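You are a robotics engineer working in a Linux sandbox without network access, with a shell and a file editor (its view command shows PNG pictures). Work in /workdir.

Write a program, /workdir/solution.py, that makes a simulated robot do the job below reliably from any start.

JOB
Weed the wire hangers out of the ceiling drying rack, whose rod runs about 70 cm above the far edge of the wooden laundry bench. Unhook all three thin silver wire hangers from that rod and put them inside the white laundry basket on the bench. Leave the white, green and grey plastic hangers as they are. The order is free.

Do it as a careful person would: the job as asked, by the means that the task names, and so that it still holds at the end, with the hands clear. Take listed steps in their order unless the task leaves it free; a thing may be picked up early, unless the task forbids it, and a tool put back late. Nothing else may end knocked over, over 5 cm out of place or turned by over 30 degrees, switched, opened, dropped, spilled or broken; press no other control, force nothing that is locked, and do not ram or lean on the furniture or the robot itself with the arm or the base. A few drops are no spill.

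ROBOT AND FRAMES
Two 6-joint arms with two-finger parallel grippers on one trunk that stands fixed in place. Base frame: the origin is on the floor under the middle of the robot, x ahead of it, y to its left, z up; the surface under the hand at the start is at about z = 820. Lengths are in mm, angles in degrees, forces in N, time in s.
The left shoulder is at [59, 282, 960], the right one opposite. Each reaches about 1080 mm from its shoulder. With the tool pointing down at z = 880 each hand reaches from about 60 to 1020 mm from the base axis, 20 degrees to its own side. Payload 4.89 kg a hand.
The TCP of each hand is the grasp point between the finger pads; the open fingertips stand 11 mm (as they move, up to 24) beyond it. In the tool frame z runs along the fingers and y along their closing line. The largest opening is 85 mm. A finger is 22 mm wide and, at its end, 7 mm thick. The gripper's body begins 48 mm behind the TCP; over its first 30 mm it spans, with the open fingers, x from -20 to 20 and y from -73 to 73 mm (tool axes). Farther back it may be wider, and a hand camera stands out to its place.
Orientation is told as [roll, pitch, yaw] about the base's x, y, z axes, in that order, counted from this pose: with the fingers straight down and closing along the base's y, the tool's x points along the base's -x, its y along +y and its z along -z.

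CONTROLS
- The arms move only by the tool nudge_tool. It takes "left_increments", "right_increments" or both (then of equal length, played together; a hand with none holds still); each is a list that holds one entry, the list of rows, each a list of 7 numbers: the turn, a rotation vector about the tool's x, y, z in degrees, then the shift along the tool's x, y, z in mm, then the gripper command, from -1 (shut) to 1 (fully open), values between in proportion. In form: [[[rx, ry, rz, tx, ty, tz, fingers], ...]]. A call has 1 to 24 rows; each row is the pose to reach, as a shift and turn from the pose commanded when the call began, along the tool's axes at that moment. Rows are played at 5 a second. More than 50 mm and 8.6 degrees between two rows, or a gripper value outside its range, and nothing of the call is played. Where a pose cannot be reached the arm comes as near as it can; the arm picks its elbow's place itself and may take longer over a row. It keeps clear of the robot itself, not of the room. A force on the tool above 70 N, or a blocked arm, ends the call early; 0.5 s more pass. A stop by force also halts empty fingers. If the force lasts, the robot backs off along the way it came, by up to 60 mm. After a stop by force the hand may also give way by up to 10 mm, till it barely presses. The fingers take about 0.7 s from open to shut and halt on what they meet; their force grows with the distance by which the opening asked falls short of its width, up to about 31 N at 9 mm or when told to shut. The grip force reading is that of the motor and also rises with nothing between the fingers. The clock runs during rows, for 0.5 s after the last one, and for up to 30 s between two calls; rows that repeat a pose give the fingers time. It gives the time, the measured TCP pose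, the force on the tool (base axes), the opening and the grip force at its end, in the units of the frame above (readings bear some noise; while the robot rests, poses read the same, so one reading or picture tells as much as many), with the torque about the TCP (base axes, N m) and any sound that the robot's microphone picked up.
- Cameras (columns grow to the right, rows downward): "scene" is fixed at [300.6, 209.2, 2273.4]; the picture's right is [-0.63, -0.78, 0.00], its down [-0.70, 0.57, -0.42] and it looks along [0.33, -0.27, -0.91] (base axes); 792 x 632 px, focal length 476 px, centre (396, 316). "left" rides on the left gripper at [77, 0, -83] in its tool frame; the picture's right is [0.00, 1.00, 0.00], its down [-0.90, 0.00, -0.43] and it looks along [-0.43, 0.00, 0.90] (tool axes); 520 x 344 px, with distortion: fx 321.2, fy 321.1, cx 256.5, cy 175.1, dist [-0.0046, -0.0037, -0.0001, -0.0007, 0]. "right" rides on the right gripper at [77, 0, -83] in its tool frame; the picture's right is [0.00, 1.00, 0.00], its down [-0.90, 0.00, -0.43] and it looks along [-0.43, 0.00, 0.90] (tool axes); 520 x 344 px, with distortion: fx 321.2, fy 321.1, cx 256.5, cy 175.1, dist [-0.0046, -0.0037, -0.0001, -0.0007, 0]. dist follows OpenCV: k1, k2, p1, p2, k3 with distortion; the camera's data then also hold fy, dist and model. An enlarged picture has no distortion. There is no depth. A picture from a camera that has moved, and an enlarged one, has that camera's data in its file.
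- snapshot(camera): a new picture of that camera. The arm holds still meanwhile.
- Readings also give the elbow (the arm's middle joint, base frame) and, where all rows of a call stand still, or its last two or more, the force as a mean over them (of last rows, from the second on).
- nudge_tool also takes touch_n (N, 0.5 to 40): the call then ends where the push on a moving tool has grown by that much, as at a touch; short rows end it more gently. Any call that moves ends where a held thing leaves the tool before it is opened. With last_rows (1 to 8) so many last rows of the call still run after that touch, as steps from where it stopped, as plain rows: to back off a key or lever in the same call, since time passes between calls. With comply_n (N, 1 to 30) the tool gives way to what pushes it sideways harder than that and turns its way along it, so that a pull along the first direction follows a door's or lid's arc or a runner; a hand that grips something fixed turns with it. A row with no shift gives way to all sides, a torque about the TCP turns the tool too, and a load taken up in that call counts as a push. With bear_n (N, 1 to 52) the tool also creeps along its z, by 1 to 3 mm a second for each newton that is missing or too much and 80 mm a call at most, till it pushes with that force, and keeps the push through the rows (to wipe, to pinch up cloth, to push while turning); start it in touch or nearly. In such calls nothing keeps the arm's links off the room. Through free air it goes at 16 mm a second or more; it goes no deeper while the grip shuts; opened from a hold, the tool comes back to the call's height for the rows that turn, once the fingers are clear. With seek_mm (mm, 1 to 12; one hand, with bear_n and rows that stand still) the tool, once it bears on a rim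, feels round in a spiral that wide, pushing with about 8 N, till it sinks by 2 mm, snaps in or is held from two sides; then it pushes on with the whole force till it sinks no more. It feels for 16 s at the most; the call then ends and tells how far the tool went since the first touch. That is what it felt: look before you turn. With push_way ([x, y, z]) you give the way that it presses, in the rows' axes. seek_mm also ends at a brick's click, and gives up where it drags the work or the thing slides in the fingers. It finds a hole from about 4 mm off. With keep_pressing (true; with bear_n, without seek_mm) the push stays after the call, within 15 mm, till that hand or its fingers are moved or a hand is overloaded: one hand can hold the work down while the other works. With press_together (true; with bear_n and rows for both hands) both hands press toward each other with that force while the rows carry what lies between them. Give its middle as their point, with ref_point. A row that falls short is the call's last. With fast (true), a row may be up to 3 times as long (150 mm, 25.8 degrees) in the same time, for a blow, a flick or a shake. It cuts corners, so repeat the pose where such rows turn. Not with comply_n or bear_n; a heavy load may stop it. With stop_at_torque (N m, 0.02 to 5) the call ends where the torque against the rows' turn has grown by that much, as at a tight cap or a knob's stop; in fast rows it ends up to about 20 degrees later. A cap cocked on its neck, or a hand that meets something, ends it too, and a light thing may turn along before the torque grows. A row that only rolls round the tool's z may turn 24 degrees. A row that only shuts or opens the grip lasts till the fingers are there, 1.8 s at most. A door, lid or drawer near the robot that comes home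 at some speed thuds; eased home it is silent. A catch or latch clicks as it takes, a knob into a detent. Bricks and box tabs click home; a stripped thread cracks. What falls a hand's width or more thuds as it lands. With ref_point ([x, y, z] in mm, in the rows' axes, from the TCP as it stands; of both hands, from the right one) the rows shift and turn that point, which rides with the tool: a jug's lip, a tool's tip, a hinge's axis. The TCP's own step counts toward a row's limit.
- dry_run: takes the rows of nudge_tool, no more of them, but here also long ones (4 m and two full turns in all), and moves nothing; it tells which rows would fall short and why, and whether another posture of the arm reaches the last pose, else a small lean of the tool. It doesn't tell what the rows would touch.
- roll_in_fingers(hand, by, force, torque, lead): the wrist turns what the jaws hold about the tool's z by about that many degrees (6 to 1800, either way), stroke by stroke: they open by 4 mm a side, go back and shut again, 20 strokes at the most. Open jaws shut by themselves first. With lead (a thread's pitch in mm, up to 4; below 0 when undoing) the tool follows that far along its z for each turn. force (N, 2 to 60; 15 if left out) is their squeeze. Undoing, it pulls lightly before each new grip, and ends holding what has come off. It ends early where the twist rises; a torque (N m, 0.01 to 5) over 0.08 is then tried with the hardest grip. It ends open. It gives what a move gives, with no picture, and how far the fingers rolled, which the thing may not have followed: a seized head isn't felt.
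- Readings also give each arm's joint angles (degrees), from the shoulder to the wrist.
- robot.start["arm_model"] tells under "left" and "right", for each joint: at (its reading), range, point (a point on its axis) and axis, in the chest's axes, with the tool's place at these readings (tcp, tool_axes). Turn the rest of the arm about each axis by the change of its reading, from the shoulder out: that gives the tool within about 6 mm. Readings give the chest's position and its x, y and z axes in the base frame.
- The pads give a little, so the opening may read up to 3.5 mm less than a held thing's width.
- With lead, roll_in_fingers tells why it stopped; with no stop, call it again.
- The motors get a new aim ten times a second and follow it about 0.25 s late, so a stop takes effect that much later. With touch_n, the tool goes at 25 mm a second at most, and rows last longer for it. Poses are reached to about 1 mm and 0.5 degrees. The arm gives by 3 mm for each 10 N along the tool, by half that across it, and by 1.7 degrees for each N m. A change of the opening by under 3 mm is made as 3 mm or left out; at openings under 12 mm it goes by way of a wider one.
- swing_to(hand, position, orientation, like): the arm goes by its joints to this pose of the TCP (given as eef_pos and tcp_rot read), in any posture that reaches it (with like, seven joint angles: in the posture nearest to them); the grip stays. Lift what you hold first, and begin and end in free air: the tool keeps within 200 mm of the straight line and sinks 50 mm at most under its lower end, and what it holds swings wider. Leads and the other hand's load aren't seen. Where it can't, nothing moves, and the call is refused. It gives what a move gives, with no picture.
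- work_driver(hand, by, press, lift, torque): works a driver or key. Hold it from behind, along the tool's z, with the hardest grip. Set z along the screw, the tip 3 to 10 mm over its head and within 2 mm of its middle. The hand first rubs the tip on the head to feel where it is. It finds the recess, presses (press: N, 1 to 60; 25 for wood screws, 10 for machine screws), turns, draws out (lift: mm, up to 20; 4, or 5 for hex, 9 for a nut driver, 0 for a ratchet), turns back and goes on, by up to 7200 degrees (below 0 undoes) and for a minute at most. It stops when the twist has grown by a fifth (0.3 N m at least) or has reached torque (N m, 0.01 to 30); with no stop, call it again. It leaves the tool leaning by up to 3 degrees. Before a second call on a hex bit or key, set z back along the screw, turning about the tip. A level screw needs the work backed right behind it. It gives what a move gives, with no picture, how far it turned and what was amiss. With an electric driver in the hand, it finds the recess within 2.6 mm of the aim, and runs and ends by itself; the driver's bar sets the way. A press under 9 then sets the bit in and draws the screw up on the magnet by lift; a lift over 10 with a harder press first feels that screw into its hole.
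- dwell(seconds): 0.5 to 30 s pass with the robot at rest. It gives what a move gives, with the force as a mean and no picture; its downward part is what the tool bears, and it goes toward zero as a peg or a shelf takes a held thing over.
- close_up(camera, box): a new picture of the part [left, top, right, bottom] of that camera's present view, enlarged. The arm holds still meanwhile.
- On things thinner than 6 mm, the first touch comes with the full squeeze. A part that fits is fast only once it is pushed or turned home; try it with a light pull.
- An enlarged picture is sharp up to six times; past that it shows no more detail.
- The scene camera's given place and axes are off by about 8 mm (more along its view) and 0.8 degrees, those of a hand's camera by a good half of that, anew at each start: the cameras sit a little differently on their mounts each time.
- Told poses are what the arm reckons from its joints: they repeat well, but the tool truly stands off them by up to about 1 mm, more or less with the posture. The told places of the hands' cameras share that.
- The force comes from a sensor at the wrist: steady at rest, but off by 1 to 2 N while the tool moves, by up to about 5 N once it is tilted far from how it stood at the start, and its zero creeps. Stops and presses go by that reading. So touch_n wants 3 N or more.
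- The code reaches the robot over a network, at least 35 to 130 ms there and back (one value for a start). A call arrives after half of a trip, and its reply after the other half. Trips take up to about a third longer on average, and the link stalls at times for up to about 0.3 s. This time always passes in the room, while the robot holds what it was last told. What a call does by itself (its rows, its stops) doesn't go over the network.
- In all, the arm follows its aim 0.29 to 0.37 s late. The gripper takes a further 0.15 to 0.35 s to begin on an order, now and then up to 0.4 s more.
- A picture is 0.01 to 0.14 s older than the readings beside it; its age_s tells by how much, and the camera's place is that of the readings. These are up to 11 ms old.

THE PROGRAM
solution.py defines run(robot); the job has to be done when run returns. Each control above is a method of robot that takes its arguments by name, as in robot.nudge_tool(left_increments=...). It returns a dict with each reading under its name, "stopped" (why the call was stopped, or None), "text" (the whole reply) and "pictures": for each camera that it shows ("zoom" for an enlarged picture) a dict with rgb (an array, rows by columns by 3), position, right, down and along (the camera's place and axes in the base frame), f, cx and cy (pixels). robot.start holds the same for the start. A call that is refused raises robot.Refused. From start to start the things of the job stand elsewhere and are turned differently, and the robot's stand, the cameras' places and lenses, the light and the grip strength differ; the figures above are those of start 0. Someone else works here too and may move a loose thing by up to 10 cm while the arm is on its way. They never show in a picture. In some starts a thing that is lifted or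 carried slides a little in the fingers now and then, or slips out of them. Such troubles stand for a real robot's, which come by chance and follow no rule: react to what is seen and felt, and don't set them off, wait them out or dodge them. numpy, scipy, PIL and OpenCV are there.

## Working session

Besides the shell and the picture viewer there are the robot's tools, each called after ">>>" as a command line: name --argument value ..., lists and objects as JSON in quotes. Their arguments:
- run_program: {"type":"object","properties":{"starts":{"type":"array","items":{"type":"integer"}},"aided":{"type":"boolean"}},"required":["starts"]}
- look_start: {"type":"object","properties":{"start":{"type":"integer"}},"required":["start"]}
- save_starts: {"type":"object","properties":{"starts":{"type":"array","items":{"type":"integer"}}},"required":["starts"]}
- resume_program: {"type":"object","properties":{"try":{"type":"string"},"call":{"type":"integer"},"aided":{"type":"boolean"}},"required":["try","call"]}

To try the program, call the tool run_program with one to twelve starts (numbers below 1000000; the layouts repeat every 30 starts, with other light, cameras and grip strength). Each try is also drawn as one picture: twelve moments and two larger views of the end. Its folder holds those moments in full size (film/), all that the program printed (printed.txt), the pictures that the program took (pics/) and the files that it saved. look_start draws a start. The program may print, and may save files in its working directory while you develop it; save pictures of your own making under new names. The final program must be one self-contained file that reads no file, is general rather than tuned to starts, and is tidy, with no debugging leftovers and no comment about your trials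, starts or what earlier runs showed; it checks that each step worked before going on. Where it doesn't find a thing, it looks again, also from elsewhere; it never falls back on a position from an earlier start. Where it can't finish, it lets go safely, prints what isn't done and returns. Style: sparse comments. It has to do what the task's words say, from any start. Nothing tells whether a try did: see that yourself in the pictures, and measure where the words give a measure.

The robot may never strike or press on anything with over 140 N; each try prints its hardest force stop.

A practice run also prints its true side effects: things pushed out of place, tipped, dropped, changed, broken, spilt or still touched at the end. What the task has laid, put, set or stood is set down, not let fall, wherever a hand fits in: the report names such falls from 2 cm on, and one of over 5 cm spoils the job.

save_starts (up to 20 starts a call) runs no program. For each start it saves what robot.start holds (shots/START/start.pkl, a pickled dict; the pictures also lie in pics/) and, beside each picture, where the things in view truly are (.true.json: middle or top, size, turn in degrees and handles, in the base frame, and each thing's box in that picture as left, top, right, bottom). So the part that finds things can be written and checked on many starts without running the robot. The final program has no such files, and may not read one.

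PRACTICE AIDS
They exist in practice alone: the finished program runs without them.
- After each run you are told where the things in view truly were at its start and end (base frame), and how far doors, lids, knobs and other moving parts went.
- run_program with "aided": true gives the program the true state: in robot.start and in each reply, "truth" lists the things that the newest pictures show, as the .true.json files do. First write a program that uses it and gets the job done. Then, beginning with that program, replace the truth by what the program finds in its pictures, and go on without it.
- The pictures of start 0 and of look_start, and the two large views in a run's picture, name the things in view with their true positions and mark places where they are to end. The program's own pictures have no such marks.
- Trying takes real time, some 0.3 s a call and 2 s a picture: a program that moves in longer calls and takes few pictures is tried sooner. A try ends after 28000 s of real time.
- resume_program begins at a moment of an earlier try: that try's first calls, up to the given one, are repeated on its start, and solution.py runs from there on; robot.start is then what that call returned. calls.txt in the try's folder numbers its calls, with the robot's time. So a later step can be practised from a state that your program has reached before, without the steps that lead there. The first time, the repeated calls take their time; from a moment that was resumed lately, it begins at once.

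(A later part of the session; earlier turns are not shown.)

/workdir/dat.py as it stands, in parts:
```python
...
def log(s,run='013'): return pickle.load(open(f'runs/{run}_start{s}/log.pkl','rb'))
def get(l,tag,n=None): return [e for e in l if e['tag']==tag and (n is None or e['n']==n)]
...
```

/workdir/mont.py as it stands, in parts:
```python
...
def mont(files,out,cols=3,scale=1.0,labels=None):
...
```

View /workdir/v/a.png

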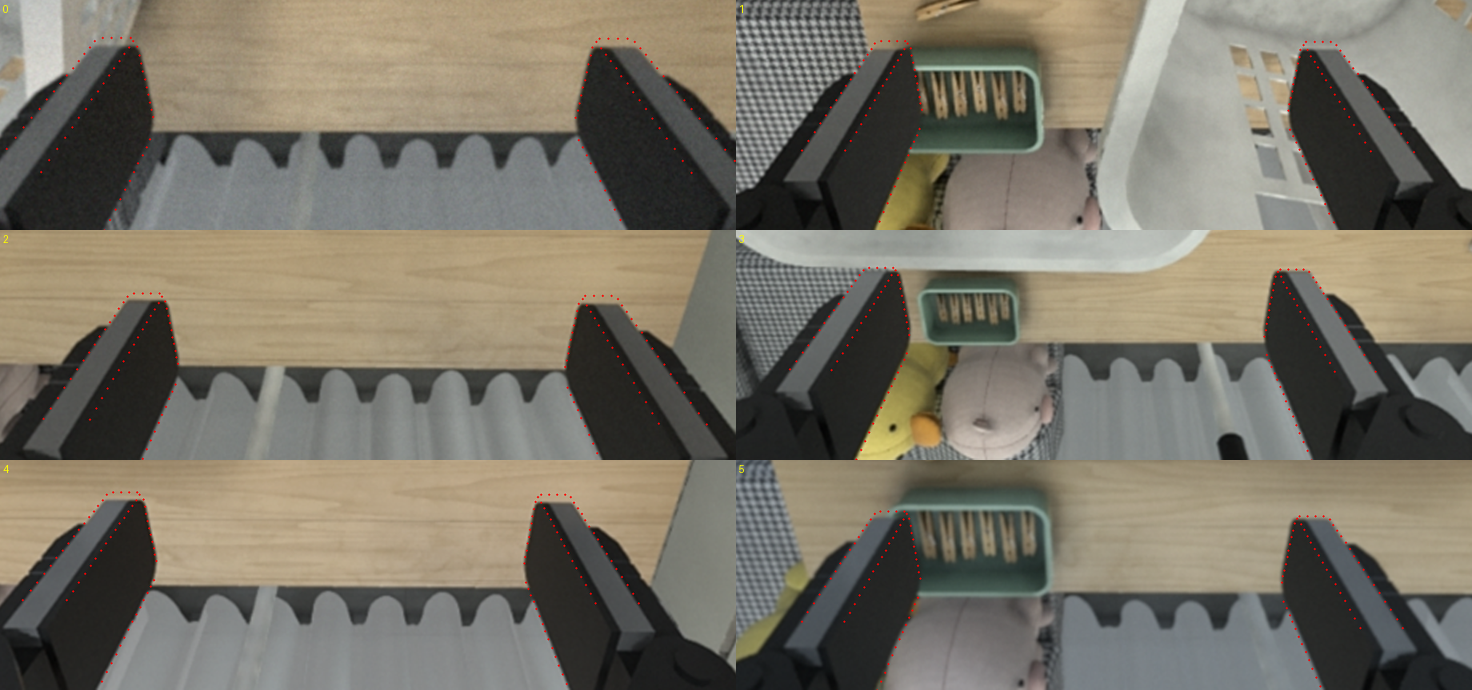

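```bash
cd /workdir && ls && cat p1.py p2.py
```

```text
base.py
dat.py
e1.py
e2.py
e3.py
e4.py
e5.py
e6.py
e7.py
lib.py
mont.py
p1.py
p2.py
p3.py
p4.py
pics
runs
shots
solution.py
start0
t1.py
t2.py
t3.py
t4.py
t5.py
t6.py
t7.py
t8.py
u1.py
u2.py
u3.py
u4.py
v
import itertools
from types import SimpleNamespace

import cv2
import numpy as np
from scipy.ndimage import gaussian_filter, gaussian_filter1d
from scipy.signal import fftconvolve
from scipy.spatial.transform import Rotation as Rot

X, Y, Z = np.eye(3)
DOWN = np.diag([-1.0, 1.0, -1.0])
BENCH_Z = 820.0
FLOOR_Z, RIM_Z = BENCH_Z + 4, BENCH_Z + 270


class Trouble(Exception):
    pass


# ---------------------------------------------------------------- geometry

def unit(v):
    v = np.asarray(v, float)
    return v / np.maximum(np.linalg.norm(v, axis=-1, keepdims=True), 1e-9)


def pose(p=(0, 0, 0), R=None):
    T = np.eye(4)
    T[:3, 3] = p
    if R is not None:
        T[:3, :3] = R
    return T


def shift(x=0.0, y=0.0, z=0.0):
    return pose((x, y, z))


def turn(axis, deg):
    return pose(R=Rot.from_rotvec(axis * deg, degrees=True).as_matrix())


def inv(T):
    return np.linalg.inv(T)


def apply(T, points):
    return np.asarray(points) @ np.swapaxes(T[..., :3, :3], -1, -2) + T[..., None, :3, 3]


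def difference(A, B):
    D = inv(A) @ B
    return np.r_[Rot.from_matrix(D[:3, :3]).as_rotvec(degrees=True), D[:3, 3]]


def offset(d):
    return pose(d[3:], Rot.from_rotvec(d[:3], degrees=True).as_matrix())


def apart(A, B):
    d = difference(A, B)
    return np.linalg.norm(d[3:]), np.linalg.norm(d[:3])


def line(start, goals, mm, deg):
    poses = []
    for goal in goals:
        length, angle = apart(start, goal)
        n = int(max(1, np.ceil(length / mm), np.ceil(angle / deg)))
        poses += [start @ offset(difference(start, goal) * k / n) for k in range(1, n + 1)]
        start = goal
    return poses


def level(az, el=0.0):
    """Fingers toward that bearing and elevation, closing sideways, camera underneath."""
    return turn(Z, az) @ turn(Y, -90 - el) @ pose(R=DOWN)


def basket_gap(basket, balls):
    p = apply(inv(basket), balls[:, :3])
    height = np.clip(p[:, 2], FLOOR_Z, RIM_Z - 9)
    t = (height - FLOOR_Z) / (RIM_Z - FLOOR_Z)
    lip = 9.0 * (t > 0.85)
    q = np.abs(p[:, :2]) - np.column_stack([156 + 28 * t, 61 + 28 * t])
    side = np.linalg.norm(np.maximum(q, 0), axis=1) + np.minimum(q.max(1), 0) - 88 - lip
    return (np.hypot(side, p[:, 2] - height) - lip - balls[:, 3]).min()


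def ball_gap(a, b):
    return (np.linalg.norm(a[:, None, :3] - b[:, :3], axis=2) - a[:, None, 3] - b[:, 3]).min()


def resample(corners, step):
    """Points along a polyline, and its direction at each."""
    corners = np.asarray(corners, float)
    along = np.r_[0, np.cumsum(np.linalg.norm(np.diff(corners, axis=0), axis=1))]
    cuts = np.linspace(0, along[-1], max(2, round(along[-1] / step) + 1))
    p = np.column_stack([np.interp(cuts, along, c) for c in corners.T])
    return (p[1:] + p[:-1]) / 2, unit(p[1:] - p[:-1])


def curves(polylines, step):
    return [np.vstack(part) for part in zip(*(resample(c, step) for c in polylines))]


# A hanger's frame: origin in the middle of its bar, x along the bar, z toward the hook.
HALF = [(0, 0), (195, 0), (200, 1), (207, 5), (210, 13), (208, 24), (200, 37), (187, 48.5), (170, 57.5), (150, 62),
        (140, 59.5), (129, 53.5), (120, 58), (100, 68), (60, 83), (20, 98), (10, 104), (4, 116), (0, 122)]
HOOK = [(0, 122), (0, 133), (10, 142), (20, 152), (24, 164), (23, 175), (17, 185), (9, 189.5), (0, 191),
        (-9, 189), (-17, 184), (-22, 173), (-23, 160)]
LUG = [(136, -2), (136, -14), (143, -23), (152, -25), (160, -23), (165, -18), (165, -12)]


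def flat(outline, sign):
    return [(sign * u, 0, v) for u, v in outline]


BODY = [flat(part, sign) for part in (HALF, LUG) for sign in (-1, 1)]
HULL = curves(BODY + [flat(HOOK, 1)], 24)[0]


def hanger_balls(H):
    return np.column_stack([apply(H, HULL), np.full(len(HULL), 5.0)])


# ---------------------------------------------------------------- arms

class Kinematics:
    def __init__(self, start, side):
        m = {k: np.array(v, float) for k, v in start["arm_model"][side].items()}
        chest = pose(start["chest position"], np.transpose(start["chest axes"]))
        self.at = m["at"]
        self.limits = m["range"].T + np.outer([3, -3], m["range"][:, 1] > 0)
        self.point = apply(chest, m["point"])
        self.axis = unit(m["axis"] @ chest[:3, :3].T)
        self.tool = chest @ pose(m["tcp"], Rot.from_matrix(m["tool_axes"].T).as_matrix())
        self.inward = -1.0 if side == "left" else 1.0

    def forward(self, q):
        turns = Rot.from_rotvec(self.axis * np.radians(q - self.at)[:, None]).as_matrix()
        R, t = np.eye(3), np.zeros(3)
        points, axes = [], []
        for p, a, T in zip(self.point, self.axis, turns):
            points.append(R @ p + t)
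            axes.append(R @ a)
            t = t + R @ (p - T @ p)
            R = R @ T
        return pose(t, R) @ self.tool, np.array(points), np.array(axes)

    def inverse(self, goal, q):
        q = np.array(q, float)
        for _ in range(40):
            T, points, axes = self.forward(q)
            err = np.r_[goal[:3, 3] - T[:3, 3], 200 * Rot.from_matrix(goal[:3, :3] @ T[:3, :3].T).as_rotvec()]
            if np.linalg.norm(err) < 0.5:
                return q
            J = np.vstack([np.cross(axes, T[:3, 3] - points).T, 200 * axes.T])
            dq = np.degrees(np.linalg.solve(J.T @ J + 25 * np.eye(7), J.T @ err))
            q = np.clip(q + dq * min(1, 20 / np.abs(dq).max()), *self.limits)
        return None

    def posture(self, goal, flipped):
        """Joint angles for a pose, with the wrist bent to one side or the other."""
        wrist = apply(goal, [(0, 0, -242)])[0] - self.point[0]
        bearing = np.arctan2(self.inward * wrist[1], wrist[0]) - np.arcsin(min(1, 134 / np.hypot(*wrist[:2])))
        q = np.array([np.degrees(bearing), 0, 0, 90, 90, 90, 0.0])
        across = self.forward(q)[2][1]
        sign = -1 if flipped else 1
        along = sign * goal[:3, 2]
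        q[4] = (np.degrees(np.arctan2(along @ np.cross(across, Z), -along[2])) + 166) % 360 - 76
        q[5] = sign * np.degrees(np.arccos(np.clip(self.inward * goal[:3, 2] @ across, -1, 1)))
        T, points, axes = self.forward(q)
        if np.linalg.norm(points[4] + goal[:3, 3] - T[:3, 3] - points[0]) > 806:
            return None
        q[6] = difference(T, goal)[2] * np.sign(axes[6] @ T[:3, 2])
        return self.inverse(goal, np.clip(q, *self.limits))

    def balls(self, q, load=None):
        """Spheres (x, y, z, radius) that cover the links, the hand and a hanger held at `load`."""
        T, p, a = self.forward(q)
        across = self.inward * a[1]
        h = apply(T, [(0, 0, -262), (0, 0, -85), (0, -45, -60), (0, 45, -60), (40, 0, -110), (77, 0, -95),
                      (0, 0, -30), (0, 0, 0)])
        links = [(p[0], p[1] + 20 * across, 60, 4), (p[1], p[3] + 131 * across, 47, 30),
                 (p[3] + 145 * across, p[3], 60, 4), (p[3], p[4], 42, 18),
                 (p[4] - 22 * across, p[5], 43, 7), (p[5] + 0.2 * (p[5] - p[6]), p[6], 43, 6), (h[0], h[1], 42, 8),
                 (h[2], h[3], 28, 3), (h[4], h[5], 30, 2), (h[6], h[7], 22, 2)]
        balls = [np.column_stack([np.linspace(s, e, n), np.full(n, r)]) for s, e, r, n in links]
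        return np.vstack(balls if load is None else balls + [hanger_balls(T @ load)])


class Arm:
    def __init__(self, robot, side):
        self.robot, self.side = robot, side
        self.kin = Kinematics(robot.start, side)
        self.read(robot.start)
        self.opening = self.width if self.width > 8 else 0.0
        self.load = None

    def read(self, reply):
        s = self.side
        self.last = reply
        R = Rot.from_euler("xyz", reply[s + "_tcp_rot"], degrees=True).as_matrix()
        self.tool = pose(reply[s + "_eef_pos"], R @ DOWN)
        self.q = np.array(reply[s + "_joint angles"], float)
        self.width = reply[s + "_grip_width"]
        self.force = np.array(reply[s + "_contact_force"], float)

    def play(self, poses, **options):
        command = min(1.0, self.opening / 42.5 - 1)
        for k in range(0, len(poses), 24):
            rows = [difference(self.tool, T).tolist() + [command] for T in poses[k:k + 24]]
            reply = self.robot.nudge_tool(**{self.side + "_increments": [rows]}, **options)
            self.read(reply)
            s = self.side  #DBG
            if reply["stopped"] or "heard" in reply["text"] or "leant" in reply["text"]: print("  t", reply["time_s"], s, reply[s + "_eef_pos"], "F", reply[s + "_contact_force"], "w", self.width, [l[:75] for l in reply["text"].split("\n") if not l.startswith(("left_", "right_", "chest", "time_s")) and "joints allow" not in l])  #DBG
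            if reply["stopped"]:
                return reply["stopped"]

    def move(self, *goals, mm=40.0, deg=7.0, **options):
        return self.play(line(self.tool, goals, mm, deg), **options)

    def fingers(self, opening):
        self.opening = opening
        self.play([self.tool] * 2)

    def balls(self):
        return self.kin.balls(self.q, self.load)
```

```bash
cd /workdir && cat p3.py && cat lib.py dat.py u4.py
```

```text
# ---------------------------------------------------------------- seeing

def rounded_box(a, b, r, z):
    t = np.radians(np.arange(0, 91, 10))
    arc = np.column_stack([a - r + r * np.cos(t), b - r + r * np.sin(t), np.full(len(t), z)])
    return np.vstack([arc, arc[::-1] * (-1, 1, 1), arc * (-1, -1, 1), arc[::-1] * (1, -1, 1), arc[:1]])


def model(polylines, step, wire=False):
    points, tangents = curves(polylines, step)
    return SimpleNamespace(points=points, tangents=tangents, wire=wire, step=step)


def pad_edges(side, tip=10.0):
    a, b = 42.5 * side, 49.5 * side
    return [[(11, a, -22), (11, a, tip)], [(-11, a, -22), (-11, a, tip - 2)], [(11, b, -22), (11, b, tip)],
            [(10, a, tip), (-9, a, tip)], [(11, a, tip), (11, b, tip)], [(11, a, tip), (11, b, tip)]]


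PADS = model(pad_edges(1) + pad_edges(-1), 2)
RIM = model([rounded_box(290, 195, 105, RIM_Z), rounded_box(272, 177, 88, RIM_Z)], 8)
FRAME = model(BODY, 6, wire=True)
HOOKS = {s: model([flat(HOOK, s)], 3, wire=True) for s in (1, -1)}
HANGERS = {s: model(BODY + [flat(HOOK, s)], 5, wire=True) for s in (1, -1)}


class View:
    def __init__(self, picture, mount=np.eye(4)):
        self.pose = pose(picture["position"], np.transpose([picture[k] for k in ("right", "down", "along")])) @ mount
        self.eye = self.pose[:3, 3]
        self.f, self.centre = picture["f"], np.array([picture["cx"], picture["cy"]]) - 0.5
        rgb = np.asarray(picture["rgb"], np.float32)
        if picture.get("dist") is not None:
            lens = np.array([[self.f, 0, self.centre[0]], [0, self.f, self.centre[1]], [0, 0, 1]])
            maps = cv2.initUndistortRectifyMap(lens, np.array(picture["dist"], float), None, lens, rgb.shape[1::-1], cv2.CV_32F)
            rgb = cv2.remap(rgb, *maps, cv2.INTER_CUBIC, borderMode=cv2.BORDER_REPLICATE).clip(0)
        self.rgb = rgb
        self.size = np.array(rgb.shape[1::-1])
        grey = rgb.mean(2)
        self.grey = np.log(grey + 0.3 * np.median(grey) + 1)

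    def project(self, points):
        p = (points - self.eye) @ self.pose[:3, :3]
        scale = self.f / np.maximum(p[..., 2], 20)
        return p[..., :2] * scale[..., None] + self.centre, scale

    def inside(self, uv, border=3):
        return ((uv > border) & (uv < self.size - 1 - border)).all(-1)

    def sample(self, uv, image=None):
        rows = uv.reshape(-1, uv.shape[-2], 2).astype(np.float32)
        image = self.grey if image is None else image
        parts = [cv2.remap(image, rows[k:k + 30000], None, cv2.INTER_LINEAR, borderMode=cv2.BORDER_REPLICATE)
                 for k in range(0, len(rows), 30000)]
        return np.vstack(parts).reshape(uv.shape[:-1] + image.shape[2:])

    def across(self, shape, T, reach):
        """Evidence (0 to 1) for a wire or an edge at steps to either side of each point of a shape."""
        points = apply(T, shape.points)
        uv, scale = self.project(points)
        ahead = self.project(apply(T, shape.points + shape.tangents))[0] - uv
        along = unit(ahead)
        normal = along[..., ::-1] * (1, -1)
        step = np.maximum(scale, 0.6) if shape.wire else np.full_like(scale, 0.6)
        cut = uv[..., None, :] + (normal * step[..., None])[..., None, :] * np.arange(-reach - 4, reach + 5)[:, None]
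        g = sum(self.sample(cut + k * along[..., None, :]) for k in (-2, 0, 2)) / 3
        if shape.wire:
            middle, spread = (g[..., 8:] + g[..., :-8]) / 2, np.abs(g[..., 8:] - g[..., :-8])
            raw = sum(np.abs(g[..., k:k - 8] - middle) for k in (3, 4, 5)) / 3 - 0.6 * spread
        else:
            raw = 0.5 * np.abs(g[..., 5:-3] - g[..., 3:-5])
        raw = np.maximum(raw, 0)
        weight = np.minimum(np.linalg.norm(ahead, axis=-1) / scale, 1) * self.inside(uv)
        return raw / (raw + 0.06), weight, uv, normal / step[..., None]


def support(views, shape, T, slack=0):
    """How much better the pictures show a shape at T than just beside it."""
    total = mass = 0
    for view in views:
        evidence, weight = view.across(shape, T, 8)[:2]
        gain = evidence[..., 8 - slack:9 + slack].max(-1) - evidence[..., [0, 1, -2, -1]].mean(-1)
        total, mass = total + (gain * weight).sum(-1), mass + weight.sum(-1)
    return total / np.maximum(mass, 0.15 * len(shape.points))


def fit(views, shape, T, spread, about=(0, 0, 0), stiff=0.002):
    """The pose near T that the pictures show best; spread is its likely error, as in difference()."""
    rng = np.random.default_rng(0)
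    spread = np.asarray(spread, float)

    def at(x):
        return T @ pose(about) @ offset(x * spread) @ inv(pose(about))

    x, cov = np.zeros(6), np.eye(6)
    for count in (4000, 1500, 800, 500, 400, 400):
        tries = rng.multivariate_normal(np.zeros(6), cov, count).astype(np.float32)
        tries[0] = 0
        score, mass = 0, 1e-6
        for view in views:
            evidence, weight, uv, normal = view.across(shape, at(x), 50)
            seen = weight > 0.05
            if not seen.any():
                continue
            slope = np.float32([((view.project(apply(at(x + d), shape.points))[0] - uv) * normal).sum(1)[seen] * 100
                                for d in np.eye(6) / 100])
            moves = tries @ slope
            evidence = gaussian_filter1d(evidence[seen], 0.6 + 0.12 * moves.std(), axis=1)
            cells = np.stack([moves + 50, np.broadcast_to(np.float32(range(seen.sum())), moves.shape)], -1)
            score, mass = score + view.sample(cells, evidence) @ weight[seen], mass + weight.sum()
        order = np.argsort(stiff * ((x + tries) ** 2 * (spread > 0)).sum(1) - score / mass)
        best = tries[order[:30]]
        x, cov = x + best[0], 1.3 * np.cov(best.T) + 0.03 * cov
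    return at(x)


def search_plane(views, shape, z, span, cell=5.0):
    """Likely poses of a shape that lies level at height z over the bench, the best first."""
    xs, ys = np.arange(-50, 1000, cell), np.arange(-850, 850, cell)
    ground = np.dstack([*np.meshgrid(xs, ys, indexing="ij"), np.full((len(xs), len(ys)), z)])
    field = 0
    for view in views:
        uv = view.project(ground)[0]
        g = view.sample(uv, cv2.GaussianBlur(view.grey, None, 1.0))
        slope = (cv2.Sobel(g, -1, 0, 1) + 1j * cv2.Sobel(g, -1, 1, 0)) / 8
        field = field + view.inside(uv) * slope ** 2 / (np.abs(slope) ** 2 + 0.03 ** 2)
    field = gaussian_filter(field, 1.2) - gaussian_filter(field, 7)
    half = int(np.linalg.norm(shape.points[:, :2], axis=1).max() / cell) + 2
    found = []
    for yaw in range(0, span, 3):
        stamp = np.zeros((2 * half + 1,) * 2, np.complex64)
        cells = np.round(apply(turn(Z, yaw), shape.points)[:, :2] / cell).astype(int)
        np.add.at(stamp, tuple((half - cells).T), -(apply(turn(Z, yaw), shape.tangents) @ (1, -1j, 0)) ** 2)
        score = fftconvolve(field, stamp, "same").real
        i, j = np.unravel_index(score.argmax(), score.shape)
        found.append((score[i, j] / len(cells), xs[i], ys[j], yaw))
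    return [shift(x, y) @ turn(Z, yaw) for _, x, y, yaw in sorted(found, reverse=True)]


def camera_mount(pictures, tools):
    """The error of a hand camera's given pose, from where it shows the open fingers."""
    views = [View(p) for p in pictures]
    for view, tool in zip(views, tools):
        view.pose = inv(tool) @ view.pose
        view.eye = view.pose[:3, 3]
    T = fit(views, PADS, np.eye(4), (0.4, 0.4, 0.4, 5, 5, 5))
    return inv(views[0].pose) @ inv(T) @ views[0].pose, T, support(views, PADS, T)


def find_basket(views):
    poses = [fit(views, RIM, T, (0, 0, 1.5, 7, 7, 0)) for T in search_plane(views, RIM, RIM_Z, 180)[:1]]
    return max(((support(views, RIM, T, 3), T) for T in poses), key=first)
from dat import *
import time
exec(''.join(open(f).read() for f in ('p1.py','p2.py','p3.py','p4.py')))
def draw(v,items,z=2,box=None):
    im=cv2.resize(np.clip(v.rgb*min(2,130/v.rgb.mean()),0,255).astype('u1'),None,fx=z,fy=z,interpolation=cv2.INTER_CUBIC)
    for (sh,T),c in zip(items,[(255,0,0),(0,255,0),(255,255,0),(0,255,255)]*5):
        for p in v.project(apply(T,sh.points))[0]:
            if abs(p).max()<3000: cv2.circle(im,tuple(np.round((p+.5)*z-.5).astype(int).tolist()),1,c,-1)
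    return im if box is None else im[box[1]*z:box[3]*z,box[0]*z:box[2]*z]
class Rb:
    def __init__(s,st): s.start=st
import pickle,glob,numpy as np
from mont import mont
np.set_printoptions(precision=1,suppress=True,linewidth=170,legacy='1.25')
def log(s,run='013'): return pickle.load(open(f'runs/{run}_start{s}/log.pkl','rb'))
def get(l,tag,n=None): return [e for e in l if e['tag']==tag and (n is None or e['n']==n)]
S=(0,1,5,7,11,12,13,18,8,22)
from lib import *
from t3 import truth
ims=[];D=[]
for s in range(30):
    d=pickle.load(open(f'shots/{s}/start.pkl','rb'));t=truth(s);t0=time.time()
    b=[x for x in t if 'laundry' in x['name']][0]
    vs=[View(d['pictures']['scene'])];o=[]
    for side in ('left','right'):
        A=Arm(Rb(d),side);m,T,sc=camera_mount([d['pictures'][side]],[A.tool]);o+=[A.width,round(sc,2)];D.append(difference(np.eye(4),T))
        vs.append(View(d['pictures'][side],m))
        if s in(0,1,7): ims.append(draw(vs[-1],[(PADS,A.tool)],2,(30,200,490,344)))
    sc,B=find_basket(vs);e=bearings(B)
    print(s,o,round(sc,2),e[:2]-b['centre'][:2],round((e[3]-b['yaw']+90)%180-90,1),round(time.time()-t0,1))
print(np.mean(D,0),np.std(D,0))
mont(ims,'v/a.png',2,.8)
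```

```bash
cd /workdir && cat p4.py && cat e6.py
```

```text
# ---------------------------------------------------------------- planning

RING_V, FOOT_V = 167.0, -27.0
END_GRIP = shift(-164, 0, 60) @ level(0, 24) @ turn(Z, 180) @ shift(z=-5)
LEAN = 18.0
WATCH = shift(-65, 0, -120)


def hook_grip(skew, lean=LEAN):
    """The tool in the hanger's frame: jaws across the hook, the hand leaning away from its camera."""
    return shift(z=RING_V) @ turn(Y, skew) @ turn(X, -lean) @ turn(Z, 90) @ pose(R=DOWN)


def tipping(foot, skew, tipped, lean, slant, steps):
    """Tool poses that tip a hanger over its lower edge while the hook swivels about an axis of that slant."""
    swivel = shift(z=RING_V) @ turn(Y, slant)
    return [foot @ shift(y=drag) @ turn(X, -a) @ shift(z=-FOOT_V)
            @ swivel @ turn(X, a - b + LEAN) @ inv(swivel) @ hook_grip(skew)
            for a, b, drag in np.linspace((0, LEAN, 0), (tipped, lean, 6), steps + 1)]


def unhooking(H, hook):
    """Up, over the rod and down beside it; hook is 1 where the hook opens toward the robot, else -1."""
    path = [(0, 14), (0, 17), (4, 25), (11, 32), (24, 44), (39, 43), (45, 27), (45, -42)]
    return [H @ shift(hook * u, 0, v) @ END_GRIP for u, v in path]


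def looking(eye, target):
    """The tool, camera on top, that shows the target a little above the fingers."""
    d = np.subtract(target, eye)
    az, el = np.degrees([np.arctan2(d[1], d[0]), np.arctan2(d[2], np.hypot(*d[:2]))])
    return pose(eye) @ level(az, el + 18) @ turn(Z, 180) @ shift(-77, 0, 83)


def upright(p):
    return pose(p[:3]) @ turn(Z, p[3]) @ turn(Y, p[4]) @ turn(X, p[5])


def bearings(H):
    return np.r_[H[:3, 3], Rot.from_matrix(H[:3, :3]).as_euler("ZYX", degrees=True)]


def first(entry):
    return entry[0]


class Room:
    def __init__(self, basket):
        self.basket = basket
        self.rack = np.array([700.0, 1290.0])

    def gap(self, balls, other=None, rack=True):
        gaps = [basket_gap(self.basket, balls)]
        if rack:
            d = self.rack - balls[:, [0, 2]]
            gaps.append((np.linalg.norm(np.maximum(d, 0), axis=1) + np.minimum(d.max(1), 0) - balls[:, 3]).min())
        if other is not None:
            gaps.append(ball_gap(balls, other) - 15)
        return min(gaps)

    def follow(self, kin, q, poses, load=None, **options):
        """The least clearance along these poses, and the joint angles at their end."""
        least = np.inf
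        for T in poses:
            q, before = kin.inverse(T, q), q
            if q is None or np.abs(q - before).max() > 45:
                return -np.inf, before
            least = min(least, self.gap(kin.balls(q, load), **options))
        return least, q

    def route(self, arm, goal, flipped, other):
        kin = arm.kin
        q = kin.posture(goal, flipped)
        if q is None:
            raise Trouble(f"the {arm.side} hand cannot reach its goal")

        def by_joints(a, b):
            return [kin.forward(v)[0] for v in np.linspace(a, b, int(np.abs(b - a).max() / 7) + 2)[1:]]

        def ways():
            if (arm.q[5] < 0) == flipped and abs(q[6] - arm.q[6]) < 170:
                yield line(arm.tool, [goal], 40, 7)
            yield by_joints(arm.q, q)
            for lift, fold in ((-15, 0), (0, -20), (-25, 15), (-20, -15)):
                via = (arm.q + q) / 2 + [0, lift, 0, fold, 0, 0, 0]
                yield by_joints(arm.q, via) + by_joints(via, q)

        wanted = min([35] + [self.gap(kin.balls(v, arm.load), other) - 3 for v in (arm.q, q)])
        best = (-np.inf, None)
        for way in ways():
            best = max(best, (self.follow(kin, arm.q, way, arm.load, other=other)[0], way), key=first)
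            if best[0] >= wanted:
                break
        if best[0] < wanted: print("route gap", round(best[0]), round(wanted))  #DBG
        if best[0] < min(wanted, 8):
            raise Trouble(f"the {arm.side} arm has no free way")
        return best[1][:-1] + [goal]

    def carry(self, kin, q, grip, start, goal, other=None):
        """A way on which the hanger keeps hanging straight, turned whichever way round the wrist allows."""
        a, b = bearings(start), bearings(goal)
        ways = []
        short = (b[3] - a[3] + 180) % 360 - 180
        for spin, part in itertools.product((short, short - 360 * np.sign(short)), (1, 0.6, 0.3, 0)):
            b[3] = a[3] + spin
            spun = np.r_[a[:3] + part * (b - a)[:3], b[3], part * b[4:]]
            way = [upright(p) @ grip for s, e in ((a, spun), (spun, b))
                   for p in np.linspace(s, e, int(np.linalg.norm((e - s) / np.repeat([30, 7], 3))) + 2)[1:]]
            gap = self.follow(kin, q, way, inv(grip), other=other)[0]
            ways.append((gap, way))
            if gap > 20:
                break
        return max(ways, key=first)

    def foot(self, side):
        return self.basket @ turn(Z, 180 * side) @ shift(0, -102, FLOOR_Z)

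    def way_down(self, kin, q, foot, skew, slants):
        """How flat the arm has room to lay the hanger, best about the first of the slants."""
        ways = []
        for tipped in (82, 78, 74, 70):
            for lean, slant in itertools.product((0, -10, -20), slants):
                gap = self.follow(kin, q, tipping(foot, skew, tipped, lean, slant, 3))[0]
                score = min(gap, 14) + 0.1 * gap + tipped - 0.4 * abs(slant - slants[0])
                ways.append((score, gap, (tipped, lean, slant)))
            if max(ways)[1] > 14:
                break
        return max(ways)

    def swivel_plan(self, kin, H, hook):
        """How far to turn a hanger on its hook so that the upper arm stays clear of the basket."""
        plans = []
        for angle in (0, 7, -7, -14, -21):
            T = H @ turn(Z, angle)
            q = kin.posture(T @ END_GRIP, True)
            if q is not None and (angle == 0 or -22 < bearings(T)[3] < 6):
                gap = self.follow(kin, q, unhooking(T, hook)[-3:], rack=False)[0]
                plans.append((min(gap, 14) - 0.1 * abs(angle), gap, angle))
        _, gap, angle = max(plans, default=(0, -np.inf, 0))
        if 0: print("swivel", gap, angle)  #DBG
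        if gap < -25:
            raise Trouble("a hanger is out of reach")
        return angle

    def lay_plan(self, kin, skews=(0, 12, -12)):
        """How a hanger that hangs from this arm enters the basket, lands on edge and is tipped flat."""
        plans = []
        for side, skew in itertools.product((0, 1), skews):
            foot = self.foot(side)
            grip = hook_grip(skew)
            landing = foot @ shift(z=-FOOT_V) @ grip
            q = kin.posture(landing, False)
            if q is None:
                continue
            ways_in = []
            for tilt in (0, 12, -12, 22, -22, 30, -30):
                entry = foot @ shift(tilt, 30, RIM_Z - FLOOR_Z + 62 + 2.6 * abs(tilt)) @ turn(Y, tilt)
                way = line(landing, [entry @ grip], 60, 10)
                gap, end = self.follow(kin, q, way)
                gap = min([gap] + [self.gap(hanger_balls(T @ inv(grip))) + 12 for T in way])
                ways_in.append((min(gap, 22) + 0.3 * min(end[3], 35) - 0.05 * abs(tilt), gap, entry, tilt, end))
            score_in, gap_in, entry, tilt, end = max(ways_in, key=first)
            score_down, gap_down, how = self.way_down(kin, q, foot, skew, [0.7 * skew, 0] if skew else [0])
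            plan = SimpleNamespace(gap=min(gap_in, gap_down), side=side, entry=entry, wrist=end[6], skew=skew)
            plan.dbg = (foot[:2, 1], np.array([gap_in, gap_down, skew, tilt, *how]), end)  #DBG
            plans.append((score_in + score_down - 0.2 * abs(skew), plan))
        plan = max(plans, key=first, default=(0, None))[1]
        if plan is None or plan.gap < 5:
            raise Trouble("the floor of the basket is out of reach")
        return plan

    def meeting(self, giver, taker, lay):
        """Where a hanger that is held by its end changes hands, and how its hook is taken."""
        plans = []
        for x, y, z, az, pitch in itertools.product((380, 430, 480), (10, 80, 150, 220), (1215, 1260), (30, 45, 60), (12, 22)):
            H = upright((x, y, z, az, pitch, 0))
            for grip in (hook_grip(lay.skew), turn(Z, 180) @ hook_grip(lay.skew)):
                qt = taker.posture(H @ grip @ shift(z=-90), False)
                qg = None if qt is None or abs(qt[6]) > 150 else giver.posture(H @ END_GRIP, True)
                if qg is not None and qg[5] < -30:
                    gap, q = self.follow(taker, qt, [H @ grip @ WATCH, H @ grip], other=giver.balls(qg))
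                    gap = min(gap, self.gap(giver.balls(qg, inv(END_GRIP))),
                              self.follow(giver, qg, [H @ END_GRIP @ shift(z=-110)])[0])
                    plans.append((min(gap, 40) + 0.3 * min(qt[3], 40) - 0.03 * abs(q[6] - lay.wrist) - 0.01 * y, H, grip, q, (gap, x, y, z, az, pitch), qg))
        for _, H, grip, q, *dbg in sorted(plans, key=first, reverse=True)[:30]:
            if self.carry(taker, q, hook_grip(lay.skew), H @ grip @ inv(hook_grip(lay.skew)), lay.entry)[0] > 15:
                if 0: print("meeting", np.array(dbg[0]), dbg[1], q)  #DBG
                return H, grip
        raise Trouble("the hands have no place to meet")

import pickle
def run(robot):
    log=[]
    try: go(robot,log)
    finally: pickle.dump(log,open('log.pkl','wb'))
def go(robot,log):
    np.set_printoptions(precision=1,suppress=True)
    R,L=Arm(robot,'right'),Arm(robot,'left')
    def snap(tag,A,expect=None,**k):
        r=robot.snapshot(camera=A.side)
        log.append(dict(tag=tag,n=n,pic=r['pictures'][A.side],tool=A.tool,truth=r['truth'],expect=expect,width=A.width,**k))
        if expect is not None:
            c=apply(expect,[(0,0,83)])[0]
            w=[x for x in r['truth'] if x['name']=='wire hanger']
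            if w:
                x=min(w,key=lambda x:np.linalg.norm(x['centre']-c))
                print('  ',tag,(x['centre']-c)@expect[:3,:3],x['yaw'],x['tilt'],x['foot_top_z'] if tag in('flat','free') else '')
        return r
    t=robot.start['truth']
    log.append(dict(tag='start',start=dict(robot.start)))
    b=[x for x in t if 'laundry' in x['name']][0];W=Room(shift(*b['centre'][:2])@turn(Z,b['yaw']))
    lay=W.lay_plan(L.kin); M,G=W.meeting(R.kin,L.kin,lay);E=END_GRIP
    for n in range(3):
        L.opening=85;R.opening=85
        R.move(*W.route(R,looking((480,-290,1330),(900,-200,1410)),True,L.balls()))
        L.move(*W.route(L,M@G@WATCH,False,R.balls()))
        snap('basket',L)
        if n==0:
            snap('A',R)
            R.move(*W.route(R,looking((500,-150,1540),(900,-200,1410)),True,L.balls()))
        r=snap('B' if n==0 else 'A',R)
        hs=[x for x in r['truth'] if x['name']=='wire hanger' and x['centre'][2]>1380]
        h=min(hs,key=lambda x:x['centre'][1])
        az=(h['yaw']+90)%180-90; s=1 if abs(h['yaw'])<90 else -1
        H=shift(*h['centre'][:2],1326)@turn(Z,az)
        sw=W.swivel_plan(R.kin,H,s)
        cage=lambda a:H@turn(Z,a)@shift(-205)@turn(Z,sw-a)@shift(205)@E@shift(z=-50)
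        R.move(*W.route(R,shift(-100)@cage(0),True,L.balls()))
        snap('pre',R,H)
        R.opening=24
        R.move(cage(0)@shift(z=-35),mm=20)
        R.move(*[cage(a) for a in np.linspace(0,sw,abs(sw)//2+1)],mm=12)
        H=H@turn(Z,sw)
        R.move(H@E,mm=12)
        m0=np.array(robot.dwell(seconds=0.5)['right_moment'])
        R.fingers(0)
        snap('grip',R,H)
        way=unhooking(H,s)
        R.move(*way[:-1],mm=7)
        R.move(way[-1],mm=15)
        m1=np.array(robot.dwell(seconds=0.5)['right_moment'])
        print('force',R.last['right_gripper_force'],'moment',(m1-m0)*100)
        snap('off',R,R.tool@inv(E))
        low=H@shift(-300,-20,-120)@turn(Y,12)
        R.move(H@shift(-50,0,-45)@E,H@shift(-170,-20,-60)@E,low@E,mm=25)
        R.load=inv(E)
        R.move(*W.route(R,M@E,True,L.balls()),mm=30,deg=6)
        r=snap('meet',L,M,s=s)
        if R.width<1: print('LOST');return
        c=min([x['centre'] for x in r['truth'] if x['name']=='wire hanger'],key=lambda c:np.linalg.norm(c-apply(M,[(0,0,83)])))
        d=apply(inv(M),[c])[0];a=np.degrees(np.arctan2(23,164)-np.arctan2(d[2]-60,d[0]+164))
        Mm=M@shift(d[0],d[1],d[2])@turn(Y,a)@shift(z=-83)
        L.move(Mm@G@shift(z=-70))
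        snap('near',L,M,s=s)
        L.move(Mm@G,mm=20)
        L.fingers(0); print('width',L.width,L.last['left_gripper_force'],L.force)
        R.fingers(30); R.load=None
        R.move(M@E@shift(z=-110));R.opening=85
        g=hook_grip(lay.skew); L.load=inv(g)
        R.move(*W.route(R,looking((480,-330,1480),(900,-430,1530)),True,L.balls()))
        snap('taken',L,L.tool@L.load)
        gap,way=W.carry(L.kin,L.q,g,L.tool@L.load,lay.entry,R.balls()); print('carry',gap)
        if gap<0: return
        L.move(*way)
        snap('entry',L,L.tool@L.load)
        foot=W.foot(lay.side)@shift(0,4-4*n,0);hook=s*round((G@inv(g))[0,0])
        sl=0.7*lay.skew-5*hook
        _,gap,how=W.way_down(L.kin,L.kin.posture(foot@shift(z=27)@g,False),foot,lay.skew,[sl,sl/2,0]);print('down',gap,how)
        arc=tipping(foot,lay.skew,*how,24)
        L.move(shift(z=20)@arc[0],mm=30,deg=5)
        L.move(shift(z=-10)@arc[0],mm=2,touch_n=3)
        dz=L.tool[2,3]-arc[0][2,3];print('touch',dz)
        arc=[shift(z=dz)@T for T in arc]
        L.move(*arc[:13])
        L.move(*arc[13:],touch_n=4)
        snap('flat',L,foot@shift(y=6)@turn(X,-how[0])@shift(z=27))
        L.fingers(70); L.load=None
        L.move(L.tool@shift(z=-60),lay.entry@g)
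        snap('free',L,foot@shift(y=6)@turn(X,-90)@shift(0,-2-5*n,27))
```

```bash
cd /workdir && cat mont.py t3.py && cat > w1.py <<'E'
from lib import *
ims=[]
for s in (0,7,22,13):
    l=log(s)
    for tag in ('A','B','pre'):
        ims.append(get(l,tag,0)[0]['pic']['rgb'])
mont(ims,'v/a.png',3,1)
print(get(l,'A',0)[0]['pic'].keys(), get(l,'A',0)[0]['truth'][:3])
E
python w1.py
```

```text
import sys
from PIL import Image, ImageDraw
def mont(files,out,cols=3,scale=1.0,labels=None):
    ims=[Image.open(f).convert('RGB') if isinstance(f,str) else Image.fromarray(f) for f in files]
    w=max(i.width for i in ims);h=max(i.height for i in ims)
    w=int(w*scale);h=int(h*scale)
    rows=(len(ims)+cols-1)//cols
    M=Image.new('RGB',(w*cols,h*rows))
    for k,i in enumerate(ims):
        i=i.resize((int(i.width*scale),int(i.height*scale)),Image.LANCZOS)
        ImageDraw.Draw(i).text((3,3),str(labels[k]) if labels else (files[k][-32:] if isinstance(files[k],str) else str(k)),fill=(255,255,0))
        M.paste(i,(w*(k%cols),h*(k//cols)))
    M.save(out)
if __name__=='__main__':
    mont(sys.argv[4:],sys.argv[1],int(sys.argv[2]),float(sys.argv[3]))
from base import *
import pickle,json
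from t2 import proj
def truth(s):
    T={}
    for c in ('scene','left','right'):
        for x in json.load(open(f'shots/{s}/pics/000_{c}.true.json'))['things']:
            T[(x['name'],tuple(x['centre']))]=x
    return list(T.values())
S=1.2
def rect(c,b,z):
    u,v=np.meshgrid(np.arange(-340,340,1/S),np.arange(240,-240,-1/S))
    P=np.array([*b['centre'][:2],z])+u[...,None]*heading(b['yaw'])+v[...,None]*heading(b['yaw']+90)
    a,bb=proj(c,P)
    im=cv2.remap(c['rgb'],(a-.5).astype('f4'),(bb-.5).astype('f4'),cv2.INTER_CUBIC)
    ov=im.copy()
    for g in range(-300,340,50):
        cv2.line(ov,(int((g+340)*S),0),(int((g+340)*S),2000),(255,255,0),1); cv2.putText(im,str(g),(int((g+340)*S),12),0,.45,(255,0,0))
    for g in range(-200,240,50):
        cv2.line(ov,(0,int((240-g)*S)),(3000,int((240-g)*S)),(255,255,0),1); cv2.putText(im,str(g),(0,int((240-g)*S)),0,.45,(255,0,0))
    return cv2.addWeighted(im,.75,ov,.25,0)
if __name__=='__main__':
  rows=[]
  for s in (17,12):
    d=pickle.load(open(f'shots/{s}/start.pkl','rb'));b=[x for x in truth(s) if 'laundry' in x['name']][0]
    rows.append(np.hstack([rect(d['pictures']['scene'],b,z) for z in (1090,827)]))
  cv2.imwrite('v/a.png',np.vstack(rows)[...,::-1])
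dict_keys(['position', 'right', 'down', 'along', 'f', 'cx', 'cy', 'fy', 'dist', 'model', 'age_s', 'rgb']) [{'name': 'wire hanger', 'centre': [940.0, -297.0, 1409.0], 'size': [423.0, 4.0, 220.0], 'yaw': 4.0, 'tilt': 0, 'foot_top_z': [1299.0, 1519.0]}, {'name': 'laundry basket', 'centre': [380.0, -176.0, 955.0], 'size': [580.0, 390.0, 270.0], 'yaw': -90.0, 'tilt': 0, 'foot_top_z': [820.0, 1090.0], 'handles': [[380.0, 105.0, 1075.0], [380.0, -456.0, 1075.0]]}, {'name': 'wire hanger', 'centre': [940.0, -210.0, 1409.0], 'size': [423.0, 4.0, 220.0], 'yaw': 163.0, 'tilt': 0, 'foot_top_z': [1299.0, 1519.0]}]
```

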